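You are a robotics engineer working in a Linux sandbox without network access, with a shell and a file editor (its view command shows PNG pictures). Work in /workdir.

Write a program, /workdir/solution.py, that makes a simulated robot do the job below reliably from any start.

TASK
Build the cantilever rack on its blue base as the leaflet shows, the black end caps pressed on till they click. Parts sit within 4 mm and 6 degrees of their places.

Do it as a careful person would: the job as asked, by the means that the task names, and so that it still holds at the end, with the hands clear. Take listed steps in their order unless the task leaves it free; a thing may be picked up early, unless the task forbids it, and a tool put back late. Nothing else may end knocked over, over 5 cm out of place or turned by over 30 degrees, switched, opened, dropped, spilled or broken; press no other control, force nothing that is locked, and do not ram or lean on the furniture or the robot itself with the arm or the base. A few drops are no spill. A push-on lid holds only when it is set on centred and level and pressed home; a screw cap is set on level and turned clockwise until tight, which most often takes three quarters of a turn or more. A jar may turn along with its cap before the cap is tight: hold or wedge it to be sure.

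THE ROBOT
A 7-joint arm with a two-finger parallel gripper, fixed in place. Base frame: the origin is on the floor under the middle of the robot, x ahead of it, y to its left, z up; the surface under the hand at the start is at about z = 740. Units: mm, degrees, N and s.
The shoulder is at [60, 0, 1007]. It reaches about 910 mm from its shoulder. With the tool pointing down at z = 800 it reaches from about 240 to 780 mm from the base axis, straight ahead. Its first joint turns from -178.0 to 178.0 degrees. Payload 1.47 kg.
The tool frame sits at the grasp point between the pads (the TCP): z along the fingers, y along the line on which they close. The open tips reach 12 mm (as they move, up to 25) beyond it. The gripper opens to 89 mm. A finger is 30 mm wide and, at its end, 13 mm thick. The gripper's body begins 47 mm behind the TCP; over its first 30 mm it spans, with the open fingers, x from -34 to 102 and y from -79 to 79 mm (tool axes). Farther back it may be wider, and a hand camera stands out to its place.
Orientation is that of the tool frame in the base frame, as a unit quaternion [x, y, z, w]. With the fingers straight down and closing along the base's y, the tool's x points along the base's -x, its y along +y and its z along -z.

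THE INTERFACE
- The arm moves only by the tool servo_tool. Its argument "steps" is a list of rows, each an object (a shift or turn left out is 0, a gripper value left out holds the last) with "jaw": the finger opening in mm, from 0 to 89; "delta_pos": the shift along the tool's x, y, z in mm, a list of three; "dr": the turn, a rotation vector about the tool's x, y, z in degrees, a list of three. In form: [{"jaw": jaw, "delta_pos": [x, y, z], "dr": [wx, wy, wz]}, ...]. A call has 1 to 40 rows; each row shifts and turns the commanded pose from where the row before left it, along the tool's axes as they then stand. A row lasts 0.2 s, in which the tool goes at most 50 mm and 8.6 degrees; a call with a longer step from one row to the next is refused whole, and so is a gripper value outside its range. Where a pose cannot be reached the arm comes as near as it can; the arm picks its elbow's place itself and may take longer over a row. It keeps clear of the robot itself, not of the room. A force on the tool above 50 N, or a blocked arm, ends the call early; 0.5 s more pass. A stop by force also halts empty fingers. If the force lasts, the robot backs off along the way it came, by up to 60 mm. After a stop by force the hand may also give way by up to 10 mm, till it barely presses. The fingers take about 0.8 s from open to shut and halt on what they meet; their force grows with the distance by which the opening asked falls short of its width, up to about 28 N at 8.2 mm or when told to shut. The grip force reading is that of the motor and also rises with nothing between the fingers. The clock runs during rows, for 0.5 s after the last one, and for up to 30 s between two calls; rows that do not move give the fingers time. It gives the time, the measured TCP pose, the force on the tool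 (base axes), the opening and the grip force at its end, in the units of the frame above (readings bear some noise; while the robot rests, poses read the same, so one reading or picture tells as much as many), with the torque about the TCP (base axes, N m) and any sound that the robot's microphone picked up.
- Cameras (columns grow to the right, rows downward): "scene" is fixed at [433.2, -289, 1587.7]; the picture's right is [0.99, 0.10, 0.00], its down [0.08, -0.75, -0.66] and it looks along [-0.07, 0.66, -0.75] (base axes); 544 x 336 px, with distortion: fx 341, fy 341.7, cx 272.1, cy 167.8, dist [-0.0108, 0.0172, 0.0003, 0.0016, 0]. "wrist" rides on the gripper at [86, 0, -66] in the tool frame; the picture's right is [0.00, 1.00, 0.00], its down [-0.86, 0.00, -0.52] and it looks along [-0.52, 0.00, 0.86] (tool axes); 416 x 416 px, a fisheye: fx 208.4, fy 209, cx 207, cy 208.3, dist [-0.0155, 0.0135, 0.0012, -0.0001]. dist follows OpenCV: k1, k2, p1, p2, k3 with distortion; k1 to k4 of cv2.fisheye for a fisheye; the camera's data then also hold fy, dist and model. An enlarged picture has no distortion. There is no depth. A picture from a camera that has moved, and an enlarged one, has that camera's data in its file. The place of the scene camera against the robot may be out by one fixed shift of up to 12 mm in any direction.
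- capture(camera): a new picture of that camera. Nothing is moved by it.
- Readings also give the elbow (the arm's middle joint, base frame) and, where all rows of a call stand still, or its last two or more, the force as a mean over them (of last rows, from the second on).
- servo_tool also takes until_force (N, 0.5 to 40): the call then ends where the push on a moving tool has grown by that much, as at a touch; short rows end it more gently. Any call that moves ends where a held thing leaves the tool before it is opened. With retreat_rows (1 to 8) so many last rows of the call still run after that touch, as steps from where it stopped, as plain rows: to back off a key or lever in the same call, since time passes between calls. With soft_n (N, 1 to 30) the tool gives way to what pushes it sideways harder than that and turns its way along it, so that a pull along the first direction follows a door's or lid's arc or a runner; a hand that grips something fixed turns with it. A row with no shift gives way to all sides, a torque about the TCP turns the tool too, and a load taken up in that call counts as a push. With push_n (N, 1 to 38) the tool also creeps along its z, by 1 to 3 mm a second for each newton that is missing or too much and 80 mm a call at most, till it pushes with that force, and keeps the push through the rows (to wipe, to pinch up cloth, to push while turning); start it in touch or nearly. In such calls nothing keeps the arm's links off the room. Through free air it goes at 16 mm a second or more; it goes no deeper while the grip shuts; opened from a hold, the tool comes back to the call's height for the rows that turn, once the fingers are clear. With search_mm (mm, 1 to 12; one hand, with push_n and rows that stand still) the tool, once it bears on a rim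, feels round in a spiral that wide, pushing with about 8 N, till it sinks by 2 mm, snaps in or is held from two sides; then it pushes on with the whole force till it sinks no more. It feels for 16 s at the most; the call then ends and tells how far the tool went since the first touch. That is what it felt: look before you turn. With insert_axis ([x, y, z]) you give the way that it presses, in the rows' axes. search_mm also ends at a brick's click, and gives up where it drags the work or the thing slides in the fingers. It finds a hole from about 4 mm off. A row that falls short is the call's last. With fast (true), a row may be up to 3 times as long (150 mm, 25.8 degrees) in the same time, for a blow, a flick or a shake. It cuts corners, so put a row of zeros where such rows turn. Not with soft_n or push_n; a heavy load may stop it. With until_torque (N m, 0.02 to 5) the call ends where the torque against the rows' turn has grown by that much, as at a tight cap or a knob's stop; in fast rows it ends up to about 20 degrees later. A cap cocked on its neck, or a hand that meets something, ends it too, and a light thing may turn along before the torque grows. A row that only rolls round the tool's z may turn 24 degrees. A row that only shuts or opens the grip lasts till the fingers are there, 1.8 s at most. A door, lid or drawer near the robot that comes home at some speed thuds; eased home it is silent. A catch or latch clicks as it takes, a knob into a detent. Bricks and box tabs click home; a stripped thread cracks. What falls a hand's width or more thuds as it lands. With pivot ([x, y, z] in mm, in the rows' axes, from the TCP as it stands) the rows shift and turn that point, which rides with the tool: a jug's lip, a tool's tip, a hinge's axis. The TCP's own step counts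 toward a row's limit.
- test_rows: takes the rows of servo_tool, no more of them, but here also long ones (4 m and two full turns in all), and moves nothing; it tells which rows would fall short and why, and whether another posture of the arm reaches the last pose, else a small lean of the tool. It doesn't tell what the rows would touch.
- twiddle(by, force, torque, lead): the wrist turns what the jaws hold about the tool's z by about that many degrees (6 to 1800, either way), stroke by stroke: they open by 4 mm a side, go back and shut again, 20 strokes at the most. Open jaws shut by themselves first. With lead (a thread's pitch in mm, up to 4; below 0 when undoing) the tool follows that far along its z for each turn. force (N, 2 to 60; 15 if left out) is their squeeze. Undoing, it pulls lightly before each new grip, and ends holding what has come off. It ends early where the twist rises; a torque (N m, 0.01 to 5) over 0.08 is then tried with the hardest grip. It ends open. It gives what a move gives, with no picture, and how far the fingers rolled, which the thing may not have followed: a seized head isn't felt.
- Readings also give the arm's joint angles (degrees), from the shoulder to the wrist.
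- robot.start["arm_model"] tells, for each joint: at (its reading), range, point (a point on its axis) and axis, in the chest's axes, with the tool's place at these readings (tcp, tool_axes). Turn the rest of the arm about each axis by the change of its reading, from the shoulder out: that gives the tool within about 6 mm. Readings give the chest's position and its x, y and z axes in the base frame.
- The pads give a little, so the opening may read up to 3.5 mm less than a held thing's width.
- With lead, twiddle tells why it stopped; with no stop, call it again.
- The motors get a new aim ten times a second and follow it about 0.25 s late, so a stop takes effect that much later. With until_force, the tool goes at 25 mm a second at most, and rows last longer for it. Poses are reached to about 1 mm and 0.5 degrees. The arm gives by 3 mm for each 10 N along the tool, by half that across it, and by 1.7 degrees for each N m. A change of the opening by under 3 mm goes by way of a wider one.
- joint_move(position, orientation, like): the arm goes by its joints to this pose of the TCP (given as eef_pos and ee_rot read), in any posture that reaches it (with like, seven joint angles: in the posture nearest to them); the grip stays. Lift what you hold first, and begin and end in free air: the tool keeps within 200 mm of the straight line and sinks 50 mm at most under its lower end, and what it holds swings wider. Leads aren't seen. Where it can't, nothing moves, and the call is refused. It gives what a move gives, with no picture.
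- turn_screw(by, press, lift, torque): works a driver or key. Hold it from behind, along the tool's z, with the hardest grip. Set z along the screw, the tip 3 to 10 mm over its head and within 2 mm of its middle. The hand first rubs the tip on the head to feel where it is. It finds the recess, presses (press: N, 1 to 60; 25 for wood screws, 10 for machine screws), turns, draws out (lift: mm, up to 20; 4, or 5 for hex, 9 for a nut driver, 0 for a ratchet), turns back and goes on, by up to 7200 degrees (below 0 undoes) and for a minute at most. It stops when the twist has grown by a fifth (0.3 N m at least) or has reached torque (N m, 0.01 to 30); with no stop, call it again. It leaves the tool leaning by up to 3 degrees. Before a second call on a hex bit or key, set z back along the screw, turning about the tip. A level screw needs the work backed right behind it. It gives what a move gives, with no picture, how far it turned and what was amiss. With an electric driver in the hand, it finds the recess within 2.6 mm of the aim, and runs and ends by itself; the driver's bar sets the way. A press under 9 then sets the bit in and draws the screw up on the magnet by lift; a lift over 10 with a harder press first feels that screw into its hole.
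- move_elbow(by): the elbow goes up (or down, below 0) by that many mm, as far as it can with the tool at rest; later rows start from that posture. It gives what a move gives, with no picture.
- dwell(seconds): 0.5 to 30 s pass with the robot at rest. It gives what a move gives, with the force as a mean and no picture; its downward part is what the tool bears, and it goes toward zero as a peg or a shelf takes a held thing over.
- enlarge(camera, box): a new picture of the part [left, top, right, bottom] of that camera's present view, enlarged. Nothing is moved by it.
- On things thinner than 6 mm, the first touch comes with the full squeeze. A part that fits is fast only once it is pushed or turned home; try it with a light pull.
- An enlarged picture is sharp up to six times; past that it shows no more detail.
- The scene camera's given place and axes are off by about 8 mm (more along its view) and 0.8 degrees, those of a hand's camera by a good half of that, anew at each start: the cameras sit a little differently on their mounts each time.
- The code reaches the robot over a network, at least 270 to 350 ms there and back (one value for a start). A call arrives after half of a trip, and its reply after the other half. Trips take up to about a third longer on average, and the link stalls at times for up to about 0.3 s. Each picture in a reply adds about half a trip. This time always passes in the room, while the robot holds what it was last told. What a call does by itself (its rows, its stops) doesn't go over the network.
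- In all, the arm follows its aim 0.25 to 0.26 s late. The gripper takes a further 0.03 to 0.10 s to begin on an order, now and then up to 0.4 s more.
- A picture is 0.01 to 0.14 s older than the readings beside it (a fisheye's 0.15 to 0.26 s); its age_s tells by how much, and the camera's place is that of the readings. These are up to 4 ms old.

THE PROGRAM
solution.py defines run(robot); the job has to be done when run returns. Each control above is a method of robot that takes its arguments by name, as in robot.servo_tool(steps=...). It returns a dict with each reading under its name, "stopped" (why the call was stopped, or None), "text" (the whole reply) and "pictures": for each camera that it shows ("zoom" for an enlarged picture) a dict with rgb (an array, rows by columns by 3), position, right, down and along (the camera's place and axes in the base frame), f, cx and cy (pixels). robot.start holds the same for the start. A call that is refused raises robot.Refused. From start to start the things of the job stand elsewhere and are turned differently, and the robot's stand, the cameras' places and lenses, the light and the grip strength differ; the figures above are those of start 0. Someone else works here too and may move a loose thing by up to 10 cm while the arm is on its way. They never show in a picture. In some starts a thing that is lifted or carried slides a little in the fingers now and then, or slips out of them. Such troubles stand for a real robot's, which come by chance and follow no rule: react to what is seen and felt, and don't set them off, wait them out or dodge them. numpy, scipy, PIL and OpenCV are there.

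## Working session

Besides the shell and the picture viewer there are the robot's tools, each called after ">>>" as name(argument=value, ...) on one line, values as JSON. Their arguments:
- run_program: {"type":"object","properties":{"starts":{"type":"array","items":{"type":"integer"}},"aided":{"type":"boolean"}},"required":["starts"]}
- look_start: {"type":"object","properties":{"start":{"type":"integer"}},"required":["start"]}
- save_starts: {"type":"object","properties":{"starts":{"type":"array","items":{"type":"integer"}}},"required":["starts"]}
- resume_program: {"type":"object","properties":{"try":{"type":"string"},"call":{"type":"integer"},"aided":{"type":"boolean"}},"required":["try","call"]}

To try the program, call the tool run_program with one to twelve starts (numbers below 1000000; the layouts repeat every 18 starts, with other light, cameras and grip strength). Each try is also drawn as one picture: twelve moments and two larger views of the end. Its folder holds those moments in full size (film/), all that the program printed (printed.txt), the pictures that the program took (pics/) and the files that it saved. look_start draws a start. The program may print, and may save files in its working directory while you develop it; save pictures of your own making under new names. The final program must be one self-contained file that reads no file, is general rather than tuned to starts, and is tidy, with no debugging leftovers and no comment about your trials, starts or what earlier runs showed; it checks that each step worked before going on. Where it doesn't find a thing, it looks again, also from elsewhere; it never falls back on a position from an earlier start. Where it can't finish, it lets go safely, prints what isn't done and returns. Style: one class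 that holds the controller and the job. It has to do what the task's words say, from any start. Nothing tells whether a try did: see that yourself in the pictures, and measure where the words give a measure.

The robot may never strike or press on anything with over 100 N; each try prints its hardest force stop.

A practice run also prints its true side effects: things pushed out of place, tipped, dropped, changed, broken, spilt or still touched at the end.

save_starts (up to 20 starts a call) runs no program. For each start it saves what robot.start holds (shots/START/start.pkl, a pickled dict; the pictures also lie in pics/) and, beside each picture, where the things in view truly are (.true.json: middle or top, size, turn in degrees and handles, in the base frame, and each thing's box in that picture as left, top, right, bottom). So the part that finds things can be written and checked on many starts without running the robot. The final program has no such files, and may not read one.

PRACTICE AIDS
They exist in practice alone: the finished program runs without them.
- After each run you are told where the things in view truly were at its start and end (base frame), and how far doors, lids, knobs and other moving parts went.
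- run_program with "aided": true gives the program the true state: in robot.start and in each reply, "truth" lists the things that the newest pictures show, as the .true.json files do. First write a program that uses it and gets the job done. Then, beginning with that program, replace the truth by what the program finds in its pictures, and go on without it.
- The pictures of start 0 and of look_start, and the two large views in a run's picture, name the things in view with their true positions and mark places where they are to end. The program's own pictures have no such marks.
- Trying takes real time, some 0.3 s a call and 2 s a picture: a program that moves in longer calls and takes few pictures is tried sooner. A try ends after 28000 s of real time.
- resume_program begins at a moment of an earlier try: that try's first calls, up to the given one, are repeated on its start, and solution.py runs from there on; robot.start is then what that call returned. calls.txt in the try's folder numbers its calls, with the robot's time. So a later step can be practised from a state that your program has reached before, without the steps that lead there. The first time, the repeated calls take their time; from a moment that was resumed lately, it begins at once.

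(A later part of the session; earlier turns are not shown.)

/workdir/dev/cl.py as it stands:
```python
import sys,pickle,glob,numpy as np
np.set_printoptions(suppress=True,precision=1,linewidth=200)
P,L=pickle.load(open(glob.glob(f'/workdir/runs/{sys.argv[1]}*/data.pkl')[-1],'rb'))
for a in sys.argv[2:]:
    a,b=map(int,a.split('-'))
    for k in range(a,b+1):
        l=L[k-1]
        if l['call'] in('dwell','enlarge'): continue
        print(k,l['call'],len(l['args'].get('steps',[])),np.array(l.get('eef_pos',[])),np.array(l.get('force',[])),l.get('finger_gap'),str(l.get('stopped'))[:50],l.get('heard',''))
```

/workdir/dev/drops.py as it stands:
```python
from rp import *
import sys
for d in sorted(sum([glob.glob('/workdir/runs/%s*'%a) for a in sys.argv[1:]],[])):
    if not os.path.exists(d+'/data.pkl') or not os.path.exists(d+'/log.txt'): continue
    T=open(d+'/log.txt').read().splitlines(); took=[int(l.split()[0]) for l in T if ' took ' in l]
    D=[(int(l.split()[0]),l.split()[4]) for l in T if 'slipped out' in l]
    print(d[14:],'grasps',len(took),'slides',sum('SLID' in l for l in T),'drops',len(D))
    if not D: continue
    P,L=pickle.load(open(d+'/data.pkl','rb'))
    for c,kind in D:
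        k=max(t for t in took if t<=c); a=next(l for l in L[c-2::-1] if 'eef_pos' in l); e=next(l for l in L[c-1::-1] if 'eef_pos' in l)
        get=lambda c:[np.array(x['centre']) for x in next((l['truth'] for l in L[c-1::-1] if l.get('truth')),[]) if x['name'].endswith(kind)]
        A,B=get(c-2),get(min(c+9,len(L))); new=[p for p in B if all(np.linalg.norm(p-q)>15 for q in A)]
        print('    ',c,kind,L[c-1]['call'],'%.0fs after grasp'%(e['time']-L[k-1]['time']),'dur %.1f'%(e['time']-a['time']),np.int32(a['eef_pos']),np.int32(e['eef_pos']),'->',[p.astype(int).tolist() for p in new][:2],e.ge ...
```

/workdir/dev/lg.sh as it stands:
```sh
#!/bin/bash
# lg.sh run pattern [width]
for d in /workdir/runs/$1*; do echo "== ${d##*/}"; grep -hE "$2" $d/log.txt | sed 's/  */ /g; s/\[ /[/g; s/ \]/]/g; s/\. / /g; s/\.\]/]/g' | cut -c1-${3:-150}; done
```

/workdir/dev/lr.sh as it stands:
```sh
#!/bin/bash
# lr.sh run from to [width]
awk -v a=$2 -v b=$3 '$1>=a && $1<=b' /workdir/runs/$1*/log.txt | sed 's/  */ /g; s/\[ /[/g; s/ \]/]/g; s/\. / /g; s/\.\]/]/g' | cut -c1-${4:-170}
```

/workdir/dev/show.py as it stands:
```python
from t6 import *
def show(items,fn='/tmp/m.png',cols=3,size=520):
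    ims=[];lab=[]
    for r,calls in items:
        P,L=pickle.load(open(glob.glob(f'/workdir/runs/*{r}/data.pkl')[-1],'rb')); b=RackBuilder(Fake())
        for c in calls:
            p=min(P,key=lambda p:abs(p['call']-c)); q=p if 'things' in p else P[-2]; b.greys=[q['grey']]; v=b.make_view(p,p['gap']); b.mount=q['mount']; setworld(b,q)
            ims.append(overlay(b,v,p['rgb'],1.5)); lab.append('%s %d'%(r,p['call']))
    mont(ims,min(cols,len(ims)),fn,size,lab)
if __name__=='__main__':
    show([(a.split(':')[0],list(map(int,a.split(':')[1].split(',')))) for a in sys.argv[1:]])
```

```bash
cd /workdir/dev; python3 drops.py 024; for r in 024_start145 024_start148 024_start157 024_start159 023_start151 023_start155 023_start167; do ./lg.sh $r "STUCK|ODD|REFUSED|UNSEAT|examine|inspect|END|snap|seated cap" 110 | head -40; done
```

```text
024_start145 grasps 25 slides 5 drops 0
024_start148 grasps 23 slides 1 drops 0
024_start157 grasps 32 slides 7 drops 2
     123 tie joint_move 9s after grasp dur 3.4 [325 660 826] [414 604 956] -> [] 
     789 arm servo_tool 4s after grasp dur 2.2 [-95 312 812] [-97 313 843] -> [[-118, 269, 750]] 
024_start159 grasps 40 slides 1 drops 0
== 024_start145
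443 525s inspect [-0.2 0.3 0.2 0 0 0] 0.68 True T[0.9 -0.1 0.4] tilt 0/0
549 667s STUCK there is no free way
549 680s STUCK there is no free way
570 722s STUCK there is no free way
596 754s REFUSED 596 joint_move it found no way there; nothing moved [5 -1 -0 145 78 99 124]
618 778s inspect [-0.6 0.5 0 0 0 -0] 0.64 True T[0.6 0.4 0.2] tilt 0/0
619 779s REFUSED 619 joint_move it found no way there; nothing moved [9 -6 -0 152 83 95 123]
667 856s STUCK there is no free way
667 882s STUCK there is no free way
758 1025s REFUSED 758 joint_move it found no way there; nothing moved [60 -0 -0 98 -29 88 -77]
797 1098s ODD {'heard': 'snap'}
797 1098s felt [5.8 -1.6 1.3 0.7 -2.6 0.3] [-1.2 0.2 1] stopped in row 3: it sank and bears again, or is held 
801 1103s seated cap [-0 0.6 -0.5 0.1 -0 0] 0.65 [0.9] 
842 1163s ODD {'heard': 'snap'}
842 1163s in [1.1 0.3 -0.7 0.1 -0.3 0.1] [1.9 2.6 -0.4] stopped in row 6: snap
846 1167s seated cap [-0.1 0.5 -0.4 0 0 0.1] 0.68 [0.9] 
857 1179s inspect [-0.3 0.5 0.2 0 0 -0] 0.65 True T[0.9 0.2 0.4] tilt 0/0
857 1179s seated cap [-0.2 0.9 -0.1 -0.1 0.1 0.1] 0.69 [0.8 0.8 0.5] 
857 1179s seated cap [0 1.5 0.2 -0.3 0.1 0] 0.74 [0.7 0.8 0.6] 
857 1179s END []
== 024_start148
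256 275s REFUSED 256 joint_move it found no way there; nothing moved [53 48 0 53 23 84 -85]
258 277s REFUSED 258 joint_move it found no way there; nothing moved [53 48 0 53 23 84 -85]
679 736s ODD {'heard': 'snap'}
679 736s in [0.5 0.5 0.6 0.1 -0 0.2] [-0.7 0.2 1] stopped in row 6: snap
683 739s seated cap [1 -0.1 -0.4 0 0.3 0] 0.75 [0.9] 
727 780s ODD {'heard': 'snap'}
727 780s in [0.2 0 -1.1 0 0.2 0.1] [-0.5 -0.3 0.6] stopped in row 6: snap
731 783s seated cap [0.8 -0.1 -0.3 0.1 0.2 0.1] 0.73 [0.9] 
740 788s inspect [0.2 0.8 0.1 0 0 0.1] 0.66 True T[-1.1 0.9 0.4] tilt 0/0
740 788s seated cap [1.3 0.2 0 0.1 0.3 -0] 0.72 [0.8 0.9 0.9] 
740 788s seated cap [0.8 0.4 -0.2 0 0.2 0] 0.81 [0.8 0.8 0.8] 
740 788s END []
== 024_start157
123 140s STUCK the tie slipped out of the fingers
210 227s REFUSED 210 joint_move it found no way there; nothing moved [49 47 1 49 1 84 -27]
265 288s STUCK there is no free way
318 342s ODD {'heard': 'thud'}
332 351s examine tie [-0.6 0.1 19.7 4 -3.1 2.6] 0.02 False T?
416 425s REFUSED 416 joint_move it found no way there; nothing moved [62 58 4 37 -35 89 60]
417 425s REFUSED 417 joint_move it found no way there; nothing moved [48 56 5 36 -11 75 83]
418 426s REFUSED 418 joint_move it found no way there; nothing moved [66 58 4 41 -28 89 67]
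432 442s REFUSED 432 joint_move it found no way there; nothing moved [94 -21 -0 72 -68 96 -25]
434 443s REFUSED 434 joint_move it found no way there; nothing moved [94 -21 -0 72 -68 96 -25]
436 444s REFUSED 436 joint_move it found no way there; nothing moved [94 -21 -0 72 -68 96 -25]
450 464s STUCK there is no free way
510 549s STUCK there is no free way
597 672s STUCK there is no free way
652 739s STUCK there is no free way
789 899s STUCK the arm slipped out of the fingers
914 1060s examine pin [0.2 0 4 -0.7 -0.8 18.8] 0.43 True T[0.4 -0.8 5.1] tilt 1/1
981 1150s ODD {'heard': 'snap'}
981 1150s in [0.1 -0.2 -0.3 -0.1 -0.2 -0.3] [0.4 0.8 1.7] stopped in row 5: snap
985 1154s seated cap [-0.2 0.4 -0.3 0 -0.1 -0] 0.67 [0.9] 
1053 1245s ODD {'heard': 'snap'}
1053 1245s in [-0.1 0.4 -0.3 -0.1 0.3 -0.1] [0.6 -0.7 0.3] stopped in row 6: snap
1057 1250s seated cap [1 -0.1 -0.5 0 0.2 0] 0.61 [0.9] 
1067 1261s inspect [0.6 0.2 -0.2 0 0.1 0] 0.59 True T[0.7 0.2 0.2] tilt 0/0
1067 1261s seated cap [-0.2 0.7 -0.3 0 -0.2 0] 0.53 [0.7 0.9 0.8] 
1067 1261s seated cap [1.1 -0.1 0.2 0.1 0.2 -0] 0.78 [0.7 0.8 0.7] 
1067 1261s END []
== 024_start159
145 157s REFUSED 145 joint_move it found no way there; nothing moved [-55 30 17 77 0 75 23]
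146 157s REFUSED 146 joint_move it found no way there; nothing moved [-50 44 8 61 -11 65 -54]
534 539s STUCK there is no free way
534 550s STUCK there is no free way
555 586s STUCK there is no free way
555 595s STUCK there is no free way
606 699s STUCK there is no free way
606 709s STUCK there is no free way
629 764s STUCK there is no free way
629 784s STUCK there is no free way
655 829s STUCK there is no free way
786 978s REFUSED 786 joint_move it found no way there; nothing moved [-20 0 -11 87 -3 83 106]
924 1154s inspect [0.8 0.5 0.2 0 0.1 0] 0.61 True T[0.9 -0.4 0.4] tilt 0/0
1059 1323s ODD {'heard': 'snap'}
1059 1323s in [0.8 0.4 0.3 -0 0.1 0.1] [1.5 0.8 0.5] stopped in row 5: snap
1063 1326s seated cap [0.2 0.6 -0.3 -0.1 0 -0] 0.71 [0.9] 
1180 1438s ODD {'heard': 'snap'}
1180 1438s in [0.5 1.1 -0.4 -0.2 0.3 0.2] [-0.2 -0.2 0.9] stopped in row 6: snap
1184 1441s seated cap [0.1 0.9 -0.4 -0.2 0 -0.1] 0.66 [0.9] 
1195 1448s inspect [0.6 0.8 0.1 0 0.1 0.1] 0.58 True T[1.1 -0.2 0.3] tilt 0/0
1195 1448s seated cap [-0.3 0.8 -0.8 0 -0.3 0] 0.56 [0.8 0.8 0.4] 
1195 1448s seated cap [-0.2 1.3 -0.4 -0.4 -0.2 -0] 0.57 [0.7 0.7 0.7] 
1195 1448s END []
== 023_start151
627 617s REFUSED 627 joint_move it found no way there; nothing moved [10 47 9 70 79 104 -30]
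643 637s inspect [0.4 -0.5 -0.1 0.1 0 180] 0.63 False T[-0.6 0 0.3] tilt 0/0
663 659s examine arm [0.8 -0.7 -1.1 1.2 0 0.3] 0.62 True T[0.1 -1.1 0.1] tilt 1/1
737 733s ODD {'heard': 'snap'}
737 733s in [0.6 0.5 -0.7 0.1 -0 0.2] [-1 -1.5 0.2] stopped in row 6: snap
741 736s seated cap [1 0.1 -0.5 -0 0.2 -0] 0.71 [0.9] 
797 791s inspect [0.3 -0.4 0.3 0 0 0] 0.71 True T[-0.4 -0 0.7] tilt 0/0
803 798s ODD {'heard': 'snap'}
803 798s in [-0.6 -1.2 -0.5 0.1 0.1 -0.2] [-0.4 1.2 0] stopped in row 5: snap
807 800s seated cap [0.6 -0.8 0.3 0.1 0.2 0.1] 0.72 [0.9] 
816 806s inspect [0.4 -0.4 0.3 0 0 0] 0.71 True T[-0.5 0 0.7] tilt 0/0
816 806s seated cap [0.7 -0.9 0.2 0.1 0.1 -0] 0.69 [0.7 0.8 0.8] 
816 806s seated cap [1.8 0.5 -0.1 -0.3 0.4 -0.1] 0.72 [0.7 0.7 0.8] 
816 806s END []
== 023_start155
149 157s STUCK the fingers shut at 0 mm on the upright
233 234s inspect [-0.5 0.5 0 0 -0 -0] 0.6 True T[0.5 0.4 0.4] tilt 0/0
244 248s STUCK the upright did not go home
263 270s inspect [-0.5 0.4 0.1 0 -0 0.2] 0.43 True T[0.4 0.4 0.4] tilt 0/0
280 291s STUCK the upright did not go home
868 885s inspect [-0.7 0.9 0.2 0 0 -0.1] 0.64 True T[0.5 0.5 0.5] tilt 0/0
968 997s inspect [-0.6 0.9 0.4 0 0 -0.1] 0.62 True T[0.5 0.4 0.7] tilt 0/0
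1043 1067s examine pin [-0.2 -0.5 -1.4 0.8 0.9 5.3] 0.68 True T[-0.6 -0 0.3] tilt 2/1
1060 1085s ODD {'heard': 'thud'}
1215 1243s REFUSED 1215 joint_move it found no way there; nothing moved [35 -5 11 142 -70 112 142]
1250 1277s ODD {'heard': 'snap'}
1250 1277s in [-0.1 0.9 -0.9 -0.2 0.1 -0] [-0.6 1.3 1.1] stopped in row 6: snap
1254 1279s seated cap [-1 -0 -0.2 0 -0.2 0] 0.62 [0.9] 
1274 1298s ODD {'heard': 'snap'}
1274 1298s in [-0.8 -0.5 -0.7 0.2 0.1 -0.1] [0.3 0.9 -0.6] stopped in row 5: snap
1278 1301s seated cap [-1.1 -0 -0.3 0 -0.3 0.1] 0.44 [0.8] 
1288 1308s inspect [-0.4 1.2 0.3 0 0 -0.1] 0.6 True T[0.8 0.2 0.6] tilt 0/0
1288 1308s seated cap [-1.7 0.1 -0.2 0.1 -0.6 0.1] 0.67 [0.8 0.7 0.4] 
1288 1308s seated cap [-1.5 0.3 0 -0 -0.4 0] 0.71 [0.6 0.8 0.8] 
1288 1308s END []
== 023_start167
285 290s STUCK the upright slipped out of the fingers
326 346s STUCK the upright did not go home
690 732s STUCK there is no free way
1138 1183s STUCK there is no free way
1163 1210s REFUSED 1163 joint_move it found no way there; nothing moved [26 41 4 73 16 73 -74]
1591 1670s examine arm [-0.2 -0.2 -0.5 1 -0.5 0.2] 0.61 True T[0.1 0.1 -0] tilt 2/1
1628 1701s examine pin [-0 -0.2 1 0.7 0.1 9.6] 0.48 False T[-0.2 -0.3 2.1] tilt 1/1
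1668 1733s STUCK the cap slipped out of the fingers
1738 1788s ODD {'heard': 'snap'}
1738 1788s in [0.8 -0.4 -0.6 -0.3 0 -0.1] [-0.8 0.2 0.2] stopped in row 5: snap
1742 1791s seated cap [-0.2 1.1 -0.5 -0.3 0 0] 0.75 [0.9] 
1773 1820s inspect [-0.9 -0.2 0.1 -0 -0 0] 0.61 True T[0.1 1.4 0.5] tilt 0/0
1782 1863s ODD {'heard': 'snap'}
1782 1863s in [1.7 2.1 0.4 0.2 0.5 0.1] [-1.2 -2.3 1.7] stopped in row 4: snap
1786 1867s seated cap [0.6 -0.2 0.2 -0 0.2 -0.1] 0.69 [0.9] 
1797 1876s inspect [-0.9 -0.2 0.1 -0 -0 0] 0.6 True T[0.1 1.4 0.5] tilt 0/0
1797 1876s seated cap [0.5 0.3 0.2 -0.2 0.1 0.1] 0.68 [0.8 0.7 0.8] 
1797 1876s seated cap [0.2 1.6 0.2 -0.3 0.3 -0] 0.65 [0.8 0.8 0.9] 
1797 1876s END []
```

View /workdir/runs/024_start159/film.png

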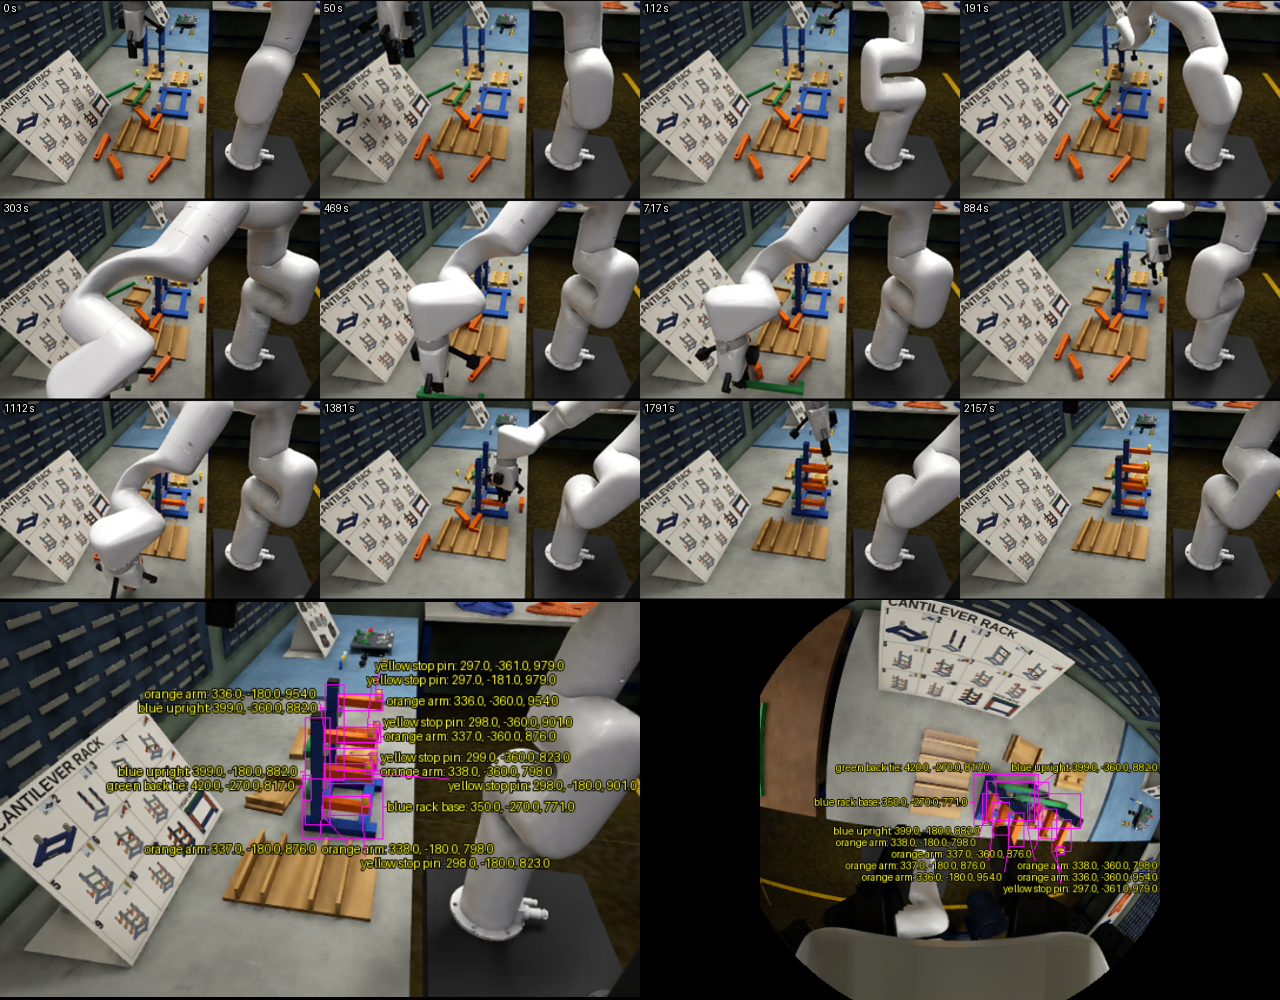

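```bash
cd /workdir/dev; ./lr.sh 024_start157 296 345 190 | head -40; echo; ./lr.sh 023_start155 125 300 190 | head -70; echo;  ./lr.sh 023_start155 1025 1075 190 | head -40
```

```text
301 324s shares 0.76 0.8
301 324s grip tie SLID [-5.3 -0.1 -4.3 -3.4] 0.04 0.34 0.80 T?
301 325s plan tie 2.9 [279 482 917] [-19 -22 13] [-0.3 0.9 -0] [42 13 0 143 112 80 112] 
304 327s shares 0.81 0.61
304 327s grip tie SLID [-5 0.2 -6 -2.1] 0.16 0.32 0.61 T?
304 327s plan tie 2.8 [279 482 917] [-26 -18 13] [-0.3 0.9 -0] [42 13 0 142 111 81 113] 
307 330s shares 0.49 0.59
307 330s grip tie SLID [-10.7 -0.3 -2.4 -5.7] 0.03 0.24 0.59 T?
307 330s plan tie 2.7 [279 482 917] [-35 -20 13] [-0.4 0.9 -0] [41 15 0 140 105 83 114] 
310 333s shares 0.42 0.42
310 333s grip tie SLID [-8.1 0 -6.1 -7.6] 0.02 0.21 0.42 T?
310 333s plan tie 3.3 [279 482 917] [-44 -18 13] [-0.6 0.8 -0] [41 19 0 135 97 86 117] 
313 335s shares 0.46 0.28
313 335s grip tie [-3.5 -0 0.5 0.7] 0.02 0.33 0.46 T?
313 335s bearer upright [0.3 0.1 -0.2 -0 0.1 0.6] 0.41 T[1.2 -0.1 0.3] tilt 0/0
313 335s bearer upright [0 0 0 0 -0 0] 0.0 T[0.2 -0.3 0.5] tilt 0/0
316 338s trim 2 [-0.6 0.5 -0.4] [-0.4 -0.3 -0.2]
317 341s in [-0.2 -0.2 -0.1 0 0.2 0.6] [-0.8 0.9 0] stopped in row 11: 
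318 342s ODD {'heard': 'thud'}
321 343s seated tie [0 0 0 -0 -0 0] 0.0 [0] T?
332 351s examine tie [-0.6 0.1 19.7 4 -3.1 2.6] 0.02 False T?
341 357s search [279.2 482.3 916.9] []
341 357s errand tie [180 616.5 749.2]
341 357s plan tie 30.6 [180 617 749] [-14 24 13] [-0.3 -1 0] [76 49 -0 75 10 67 30] 

126 133s grip upright [0 -0 -0.3 -0.1] 0.63 0.65 0.71 T[-0.6 -0.8 -0.2] tilt 0/0 G[10 1 18]
126 133s plan upright 0.6 [400 -180 883] [0 6 19] [-0 -0.7 -0.7] [-19 24 0 100 -13 100 -16] 
130 139s grip upright [0.8 0.1 -0.7 -0.5] 0.55 0.63 0.51 T[-0.5 0.6 0.2] tilt 0/0 G[10 -1 18]
130 139s bearer base [0.1 0.2 -0.1 0 0 -0.1] 0.76 T[0 -0.1 0.3] tilt 0/0
132 141s trim 1 [-0.1 -0 -0.5] [-0.2 0.1 -0.1]
133 144s in [0.3 -0.7 -0.3 0 -0.1 -0.2] [-0.3 1 -3.8] stopped in row 13: 
137 147s seated upright [0.1 -0.1 -0.2 0 -0.1 -0.1] 0.8 [0.9] T[-0 -0.4 0.3] tilt 0/0
137 147s plan upright 24.7 [661 -377 765] [-19 -5 -24] [1 0 0.3] [-35 52 0 71 9 51 -50] 
145 153s confirm upright [-0.3 -0.3 -0.2 0.2 -0.1 -0.4] 0.77 [0.9 1] T[-0.4 -0.1 1.2] tilt 96/96
147 155s trim 1 [0.5 0.1 -0] [0.2 0 -0.3]
148 156s took [0.5 -0 0.1 0.2 0 -0.3] 0.2 23.2
149 157s STUCK the fingers shut at 0 mm on the upright
158 164s search [660.6 -377.1 765.2] []
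167 170s search [610.4 -389.6 747.6] []
167 171s errand upright [685.1 -443.4 762.5]
167 171s plan upright 10.3 [685 -443 763] [-20 -5 -31] [0.7 0 0.7] [-47 71 0 44 45 63 -93] 
175 176s confirm upright [-0.7 -0 -0.4 0.1 -0 -0.5] 0.82 [1 1] T[-0.2 -0.6 0.2] tilt 95/95
176 177s trim 0 [0.1 0.3 0.6] [0 0.1 0]
177 178s took [0.5 -0.2 -0.4 0 0.1 0] 35.2 27.5
181 182s grip upright [-0.4 0.2 0.5 -0.2] 0.64 0.67 0.65 T[-0.3 -0.2 -1.1] tilt 95/95 G[8 -5 37]
187 188s grip upright [-0.4 0.1 0 -0] 0.70 0.75 0.72 T[0.8 -0.7 -0.6] tilt 90/90 G[7 -4 36]
189 190s down [-1 0 0.3 -0.3 -0.2 -0.1] [0 0.4 -1.9]
201 198s search [610.4 -389.9 747.6] []
201 199s plan upright 14.0 [372 204 752] [-20 0 111] [0.7 0 -0.7] [73 9 -0 150 -62 52 -26] 
208 205s confirm upright [-0.3 -0.7 0.3 -0.3 0.2 -0.9] 0.85 [0.9 1] T[-0.2 -0.1 0.8] tilt 90/90
210 206s trim 1 [0.1 0.4 -0.1] [0 0.1 -0.2]
211 207s took [0.1 0.4 -0 0 0.1 -0.2] 25.3 28.0
215 211s shares 0.32 0.89
215 211s grip upright SLID [-5.6 0.3 -4.2 -6.3] 0.36 0.93 0.89 T[-35.4 -0 -28.6] tilt 96/75 G[-43 0 110]
215 211s plan upright 0.9 [400 -360 882] [-14 0 112] [0.8 -0 -0.6] [-32 -11 0 138 -68 45 106] 
220 219s grip upright [3.1 -0.1 6 31.2] 0.72 0.84 0.49 T?
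220 219s bearer base [0.4 -0.4 -0 -0 0 0] 0.39 T[-0.3 -0.5 0.3] tilt 0/0
233 234s inspect [-0.5 0.5 0 0 -0 -0] 0.6 True T[0.5 0.4 0.4] tilt 0/0
233 234s plan upright 1.9 [400 -360 882] [-14 0 112] [0.8 -0 -0.6] [-32 -11 0 138 -68 45 106] 
237 240s shares 0.67 0.74
237 240s grip upright [2.3 -0.1 4.9 2.5] 0.46 0.82 0.67 T[-26.9 0.5 -28.5] tilt 1/16 G[-52 -0 108]
237 240s bearer base [-0 -0.2 -0 -0 0 0] 0.3 T[-0.2 -0.1 0.3] tilt 0/0
241 244s trim 3 [1.2 0.9 0.4] [0.2 -0 0.2]
242 246s in [1.6 -0.3 -10.2 -0.4 -0 0.2] [0.3 0.7 -4.2] None 
244 248s STUCK the upright did not go home
244 249s plan upright 2.9 [400 -360 882] [-13 0 112] [0.8 -0 -0.6] [-32 -11 0 138 -69 45 106] 
247 251s shares 0.25 0.79
247 251s grip upright SLID [2.7 -0 4.6 2.6] 0.33 0.82 0.79 T[-19.5 0.6 -18.7] tilt 3/16 G[-53 -0 108]
247 251s plan upright 2.8 [400 -360 882] [-19 0 113] [0.7 0 -0.7] [-32 -12 0 137 -64 45 102] 
250 254s grip upright [-0.1 0.1 0.1 0.1] 0.84 0.86 0.62 T[-20 0.3 -18.7] tilt 0/13 G[-52 -0 108]
250 254s bearer base [0.1 -0.4 0 -0 -0 0.1] 0.35 T[-0.4 -0.2 0.3] tilt 0/0
263 270s inspect [-0.5 0.4 0.1 0 -0 0.2] 0.43 True T[0.4 0.4 0.4] tilt 0/0
263 270s plan upright 3.8 [400 -360 882] [-19 0 113] [0.7 -0 -0.7] [-32 -12 0 137 -64 45 102] 
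270 280s shares 0.61 0.77
270 280s grip upright SLID [-3.8 0.4 8.9 2.1] 0.48 0.74 0.77 T[-23.3 1.1 -21] tilt 2/17 G[-50 -1 122]
270 281s plan upright 3.7 [400 -360 882] [-22 0 122] [0.7 -0 -0.7] [-32 -13 0 136 -59 46 97] 
273 283s grip upright [-1.1 -0.3 1.4 0.1] 0.92 0.92 0.57 T[-22.5 1.1 -21.3] tilt 0/15 G[-51 -1 122]
273 283s bearer base [0.1 -0.3 0 0 0 0.1] 0.29 T[-0.3 -0.2 0.3] tilt 0/0
277 286s trim 3 [0.6 -0.1 0.4] [0.1 0.1 0]
278 288s in [-0.2 0.7 -11 0 0.2 0] [-0.7 0.7 -4.1] None 
280 291s STUCK the upright did not go home
280 291s plan down 10.5 [480 186 860] [-22 0 122] [0.7 -0 -0.7] [42 26 0 85 -30 105 140] 
284 296s grip upright [-0.5 -0.2 0.6 0] 0.90 0.90 0.82 T[-21.8 1.3 -20.1] tilt 0/14 G[-51 -1 121]
286 299s down [0 0.7 -2.3 0.2 -0.1 -0.4] [0.3 0.4 -3.7]
297 309s search [511.9 -149.6 1130.5] ['arm']

1025 1053s grip pin [-0.3 0.2 0.1 1.1] 0.46 0.46 0.18 T[0.3 0.6 -1] tilt 0/0 G[4 -1 28]
1025 1053s bearer arm [0.4 -0.8 -0.7 0.7 0 0.4] 0.86 T[-0.9 0 1] tilt 1/1
1027 1055s trim 1 [0.2 -0.6 0.4] [-0.1 -0.1 0]
1028 1057s in [-0.1 0.6 -1.8 -0.1 0.1 0] [-0.1 0.8 2.8] stopped in row 8: 
1032 1060s seated pin [0.5 -0.8 -0.5 0.3 0.3 -0] 0.36 [0.8] T[-0.9 -0.7 1.1] tilt 1/1
1043 1067s examine pin [-0.2 -0.5 -1.4 0.8 0.9 5.3] 0.68 True T[-0.6 -0 0.3] tilt 2/1
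1043 1067s plan arm 26.5 [420 121 759] [0 22 21] [-0 -0.3 -1] [12 6 -0 144 21 33 61] 
1052 1074s confirm arm [-0.2 0.2 0.8 0.3 0.3 -0.1] 0.81 [0.8 0.8] T[-0.4 -0.8 0.1] tilt 4/4
1054 1076s trim 1 [-0.4 -0 0.2] [0.3 0.2 0.1]
1055 1076s took [-0.2 0.4 -0.1 0.3 0.2 0.1] 19.9 27.5
1059 1081s grip arm [-0.2 0 -1.7 1.2] 0.77 0.80 0.91 T[0.1 1.1 -0.7] tilt 4/4 G[-16 -1 26]
1059 1081s plan arm 0.3 [338 -179 956] [-0 22 20] [-0 -0.3 -1] [-26 -12 -0 127 -7 79 -24] 
1060 1085s ODD {'heard': 'thud'}
1063 1090s grip arm [0.2 0.1 -0.6 -0.3] 0.66 0.68 0.57 T[-0.5 0.5 0.3] tilt 0/0 G[-16 -0 25]
1063 1090s bearer upright [0.6 -0.8 -0 0.3 0.3 -0.1] 0.71 T[-0.9 -0.2 0.6] tilt 0/0
1066 1093s trim 2 [0.4 0.5 -0.5] [0.1 -0.2 0.2]
1067 1096s in [0.8 0.1 -0.6 0.4 -0.2 0.2] [0.1 0.3 -0.4] stopped in row 11: 
1071 1098s seated arm [0.3 0.1 -1.2 0.7 0.2 0] 0.89 [1] T[-0.1 -0.5 0.2] tilt 1/1
```

```bash
cd /workdir/dev; cat t27.py; ./lr.sh 024_start159 520 680 190 | grep -E "plan|STUCK|grip" | head -60
```

```text
from rp import *
from top import top
import sys
r=Run(sys.argv[1]); b=r.at(int(sys.argv[2])); rack.LOG=print
k=b.held.kind; m=b.plan(k,[],b.stations(k),b.goals(b.open_slots()))
tool=shift(*m.site.way[0])@m.site.pose@inverse(b.grip); g,ok=solve_joints(tool[None],m.joints[None]); g=g[0]
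print(b.joints,g,tool[:3,3],'space',b.free_space(np.array([b.joints,g]),60),'arm',b.arm_space(np.array([b.joints,g]),60))
ends=np.array([b.joints,g]); N=b.waypoints(ends); sp=b.free_space(N,60); N=N[sp>26]; print(len(N),'to start',sum(b.is_free(ends[0],n) for n in N),'to goal',sum(b.is_free(n,g) for n in N))
for z in (10,30,60,100,150,200,250):
    j,ok=solve_joints((shift(z=z)@tool)[None],g[None]); print(z,j.round(),ok,b.free_space(j,60),b.arm_space(j,60),awkwardness(j),b.is_free(g,j[0]))
t0=time.time(); print([len(b.route(g,True,1)) for _ in range(5)],time.time()-t0)
cv2.imwrite('/tmp/m.png',top(b,tool[:3,3],500,700,extra=np.concatenate([link_boxes(g[None])[0],tool@HAND,link_boxes(b.joints[None])[0]]))[...,::-1])
520 517s plan arm 1.9 [336 120 751] [0 -10 35] [-0 0.3 -1] [33 13 -0 136 -14 61 -16] 
534 529s grip arm [-0.5 0.5 -0.1 -0.9] 1.00 1.05 0.69 T[-0.8 1.2 0] tilt 16/16 G[-0 -1 36]
534 529s plan arm 0.1 [338 -360 799] [0 -10 35] [-0 0.3 -1] [-57 4 -0 139 25 31 102] 
534 539s STUCK there is no free way
534 539s plan arm 7.1 [338 -360 799] [0 -10 35] [-0 0.3 -1] [-57 4 -0 139 25 31 102] 
534 550s STUCK there is no free way
534 550s plan down 7.7 [354 204 750] [0 -10 35] [-0 0.3 -1] [35 23 0 119 -0 68 0] 
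537 562s grip arm [-0.5 0.3 0.5 -0.6] 0.93 0.98 0.81 T[0 1.4 0.1] tilt 15/15 G[-1 -1 36]
541 566s plan arm 4.4 [354 204 750] [0 9 20] [-0 0.5 -0.9] [35 34 0 109 -0 83 -0] 
555 576s grip arm [-0.8 0.1 0.7 0.4] 0.72 0.81 0.78 T[-0.2 0.5 -0.7] tilt 16/15 G[18 -0 13]
555 577s plan arm 2.4 [338 -360 799] [0 9 20] [-0 0.5 -0.9] [-57 8 -0 139 60 30 69] 
555 586s STUCK there is no free way
555 586s plan arm 9.4 [338 -360 799] [0 9 20] [-0 0.5 -0.9] [-57 8 -0 139 60 30 69] 
555 595s STUCK there is no free way
555 595s plan down 10.5 [354 204 750] [0 9 20] [-0 0.5 -0.9] [35 34 0 108 -0 84 -0] 
558 613s grip arm [-1 -0 0.7 0.3] 0.79 0.83 0.82 T[-0.4 0.5 -0.4] tilt 15/15 G[18 -0 13]
562 621s plan arm 6.0 [489 130 750] [0 -36 31] [-0 0 -1] [7 23 -0 121 18 46 44] 
576 641s grip arm [-0.6 0.3 -0.2 0.2] 0.93 0.96 0.69 T[0.4 0.3 -1.2] tilt 15/15 G[-37 0 32]
576 641s plan arm 3.6 [339 -180 799] [0 -37 31] [0 -0 -1] [0 -23 -40 160 -23 40 161] 
582 657s grip arm [-0.2 0.4 -0.5 0.3] 0.81 0.83 0.72 T[-1 0.3 -0.3] tilt 0/0 G[-36 0 31]
589 673s plan arm 6.5 [353 203 750] [0 -36 31] [-0 0 -1] [35 17 -0 129 -0 49 -0] 
606 690s grip arm [-1.3 0.4 0.9 -0.1] 0.89 0.94 0.80 T[0.7 0.4 -0.1] tilt 15/15 G[-36 -0 32]
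606 690s plan arm 4.0 [338 -360 799] [0 -36 32] [0 -0 -1] [-56 6 0 135 -0 39 124] 
606 699s STUCK there is no free way
606 699s plan arm 11.0 [338 -360 799] [0 -36 32] [0 -0 -1] [-56 6 0 135 -0 39 124] 
606 709s STUCK there is no free way
606 709s plan down 12.9 [408 168 750] [0 -36 32] [0 -0 -1] [36 16 0 132 -17 43 -36] 
609 724s grip arm [-0.9 0.4 0.3 -0.6] 0.89 0.93 0.67 T[-0.5 0.4 -0.6] tilt 16/16 G[-35 -0 32]
613 730s plan arm 9.6 [410 168 750] [0 7 19] [-0 0.7 -0.7] [64 42 -20 107 -24 82 151] 
629 742s grip arm [2.2 0.4 -0.8 16.4] 0.94 1.06 0.76 T[-0.9 -0.7 0.2] tilt 16/16 G[-18 1 8]
629 742s plan arm 7.5 [338 -360 799] [-0 8 19] [-0 0.7 -0.7] [-64 10 0 140 82 40 -136] 
629 764s STUCK there is no free way
629 764s plan arm 14.5 [338 -360 799] [-0 8 19] [-0 0.7 -0.7] [-64 10 0 140 82 40 -136] 
629 784s STUCK there is no free way
629 785s plan down 13.9 [408 168 789] [-0 8 19] [-0 0.7 -0.7] [49 19 0 132 -48 61 -31] 
633 801s grip arm [0.2 0.6 2.7 16.5] 0.87 0.90 0.61 T[-0.5 0.6 0.7] tilt 90/90 G[-18 -0 7]
637 805s plan arm 10.3 [408 168 789] [0 -5 19] [-0 0.7 -0.7] [49 17 0 133 -48 62 148] 
655 817s grip arm [-0.2 0.5 -1.2 -0.2] 0.68 0.84 0.88 T[-0.4 -0.3 -0.3] tilt 91/90 G[9 1 17]
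655 817s plan arm 8.9 [338 -360 799] [0 -6 18] [-0 0.7 -0.7] [-66 9 0 141 81 41 44] 
655 829s STUCK there is no free way
655 829s plan down 15.1 [408 168 789] [0 -6 18] [-0 0.7 -0.7] [49 17 0 132 -47 62 148] 
658 836s grip arm [-0.1 0.2 -1.4 -0.5] 0.72 0.79 0.88 T[0.4 0.1 -0.2] tilt 90/90 G[8 0 17]
662 840s plan arm 11.6 [407 167 789] [0 -6 17] [-0 0.9 -0.5] [41 9 0 139 -40 48 -43] 
678 853s grip arm [-0.3 0.5 1.9 -3.1] 0.64 0.71 0.62 T[-1.1 0.9 -0.4] tilt 90/90 G[-11 -0 14]
678 854s plan arm 10.6 [338 -360 799] [-0 -5 17] [0 0.9 -0.5] [-74 14 0 141 91 56 -152] 
```

```bash
cd /workdir/dev; export OMP_NUM_THREADS=1 OPENBLAS_NUM_THREADS=1; python3 cl.py 023_start155 284-297 | cut -c1-200; ls ../runs/024_start159/snap | sed -n '/05[0-9][0-9]/p' | tr '\n' ' '; cat mksol.py | head -60; python3 show.py 024_start157:301,307,313 023_start155:215,220,237
```

```text
285 servo_tool 3 [ 482.7  209.6 1008.1] [-0.4  0.2 -3.7] 24.9 None 
286 servo_tool 12 [483.8 208.7 979.8] [ 0.3  0.4 -3.7] 24.9 stopped in row 12: the force on the tool changed b 
287 servo_tool 1 [483.8 208.7 979.9] [-0.2  0.7  1.2] 48.5 None 
288 servo_tool 5 [ 486.7  252.9 1035.8] [-0.1  0.4  0.5] 48.5 None 
289 joint_move 0 [ 446.6   28.4 1199.3] [ 0.1 -0.5 -0.4] 48.5 None 
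292 joint_move 0 [ 456.3 -247.3 1241.1] [ 0.6  0.5 -0.2] 48.5 None 
295 joint_move 0 [ 369.2 -268.4 1202.4] [-1.1 -0.3 -0.7] 48.5 None 
0503.pkl 0512.pkl 0520.pkl 0534.pkl 0541.pkl 0555.pkl 0562.pkl 0576.pkl 0589.pkl # one file: library + recording proxy
import sys
lim=sys.argv[1] if len(sys.argv)>1 else '3600'
exec(open('/workdir/dev/build.py').read(),{})
r=open('/workdir/dev/rack.py').read(); d=open('/workdir/dev/devrun.py').read()
d=d[:d.index('def quick')].replace('import rack\nfrom rack import *\nfrom spy import *\n',"import types; rack=types.ModuleType('rack'); rack.Record=Record; Record.__module__='rack'; sys.modules['rack']=rack\n")
d=d.replace('rack.TRUTH=truth; rack.SHOW=show; rack.LOG=s.note=log;','globals().update(TRUTH=truth,SHOW=show,LOG=log); s.note=log;')
d=d[:d.index('def restore')]+d[d.index('class TimeUp'):]
open('/workdir/solution.py','w').write(r+open('/workdir/dev/spy.py').read()+d+'''
def run(robot):
    s,b=setup(robot,%s)
    try: b.run()
    except Exception: traceback.print_exc(file=sys.stdout)
    s.save(); print(len(s.pics),'real %%d cpu %%d'%%(time.time()-s.t0,time.process_time()-s.c0))
'''%lim)
```

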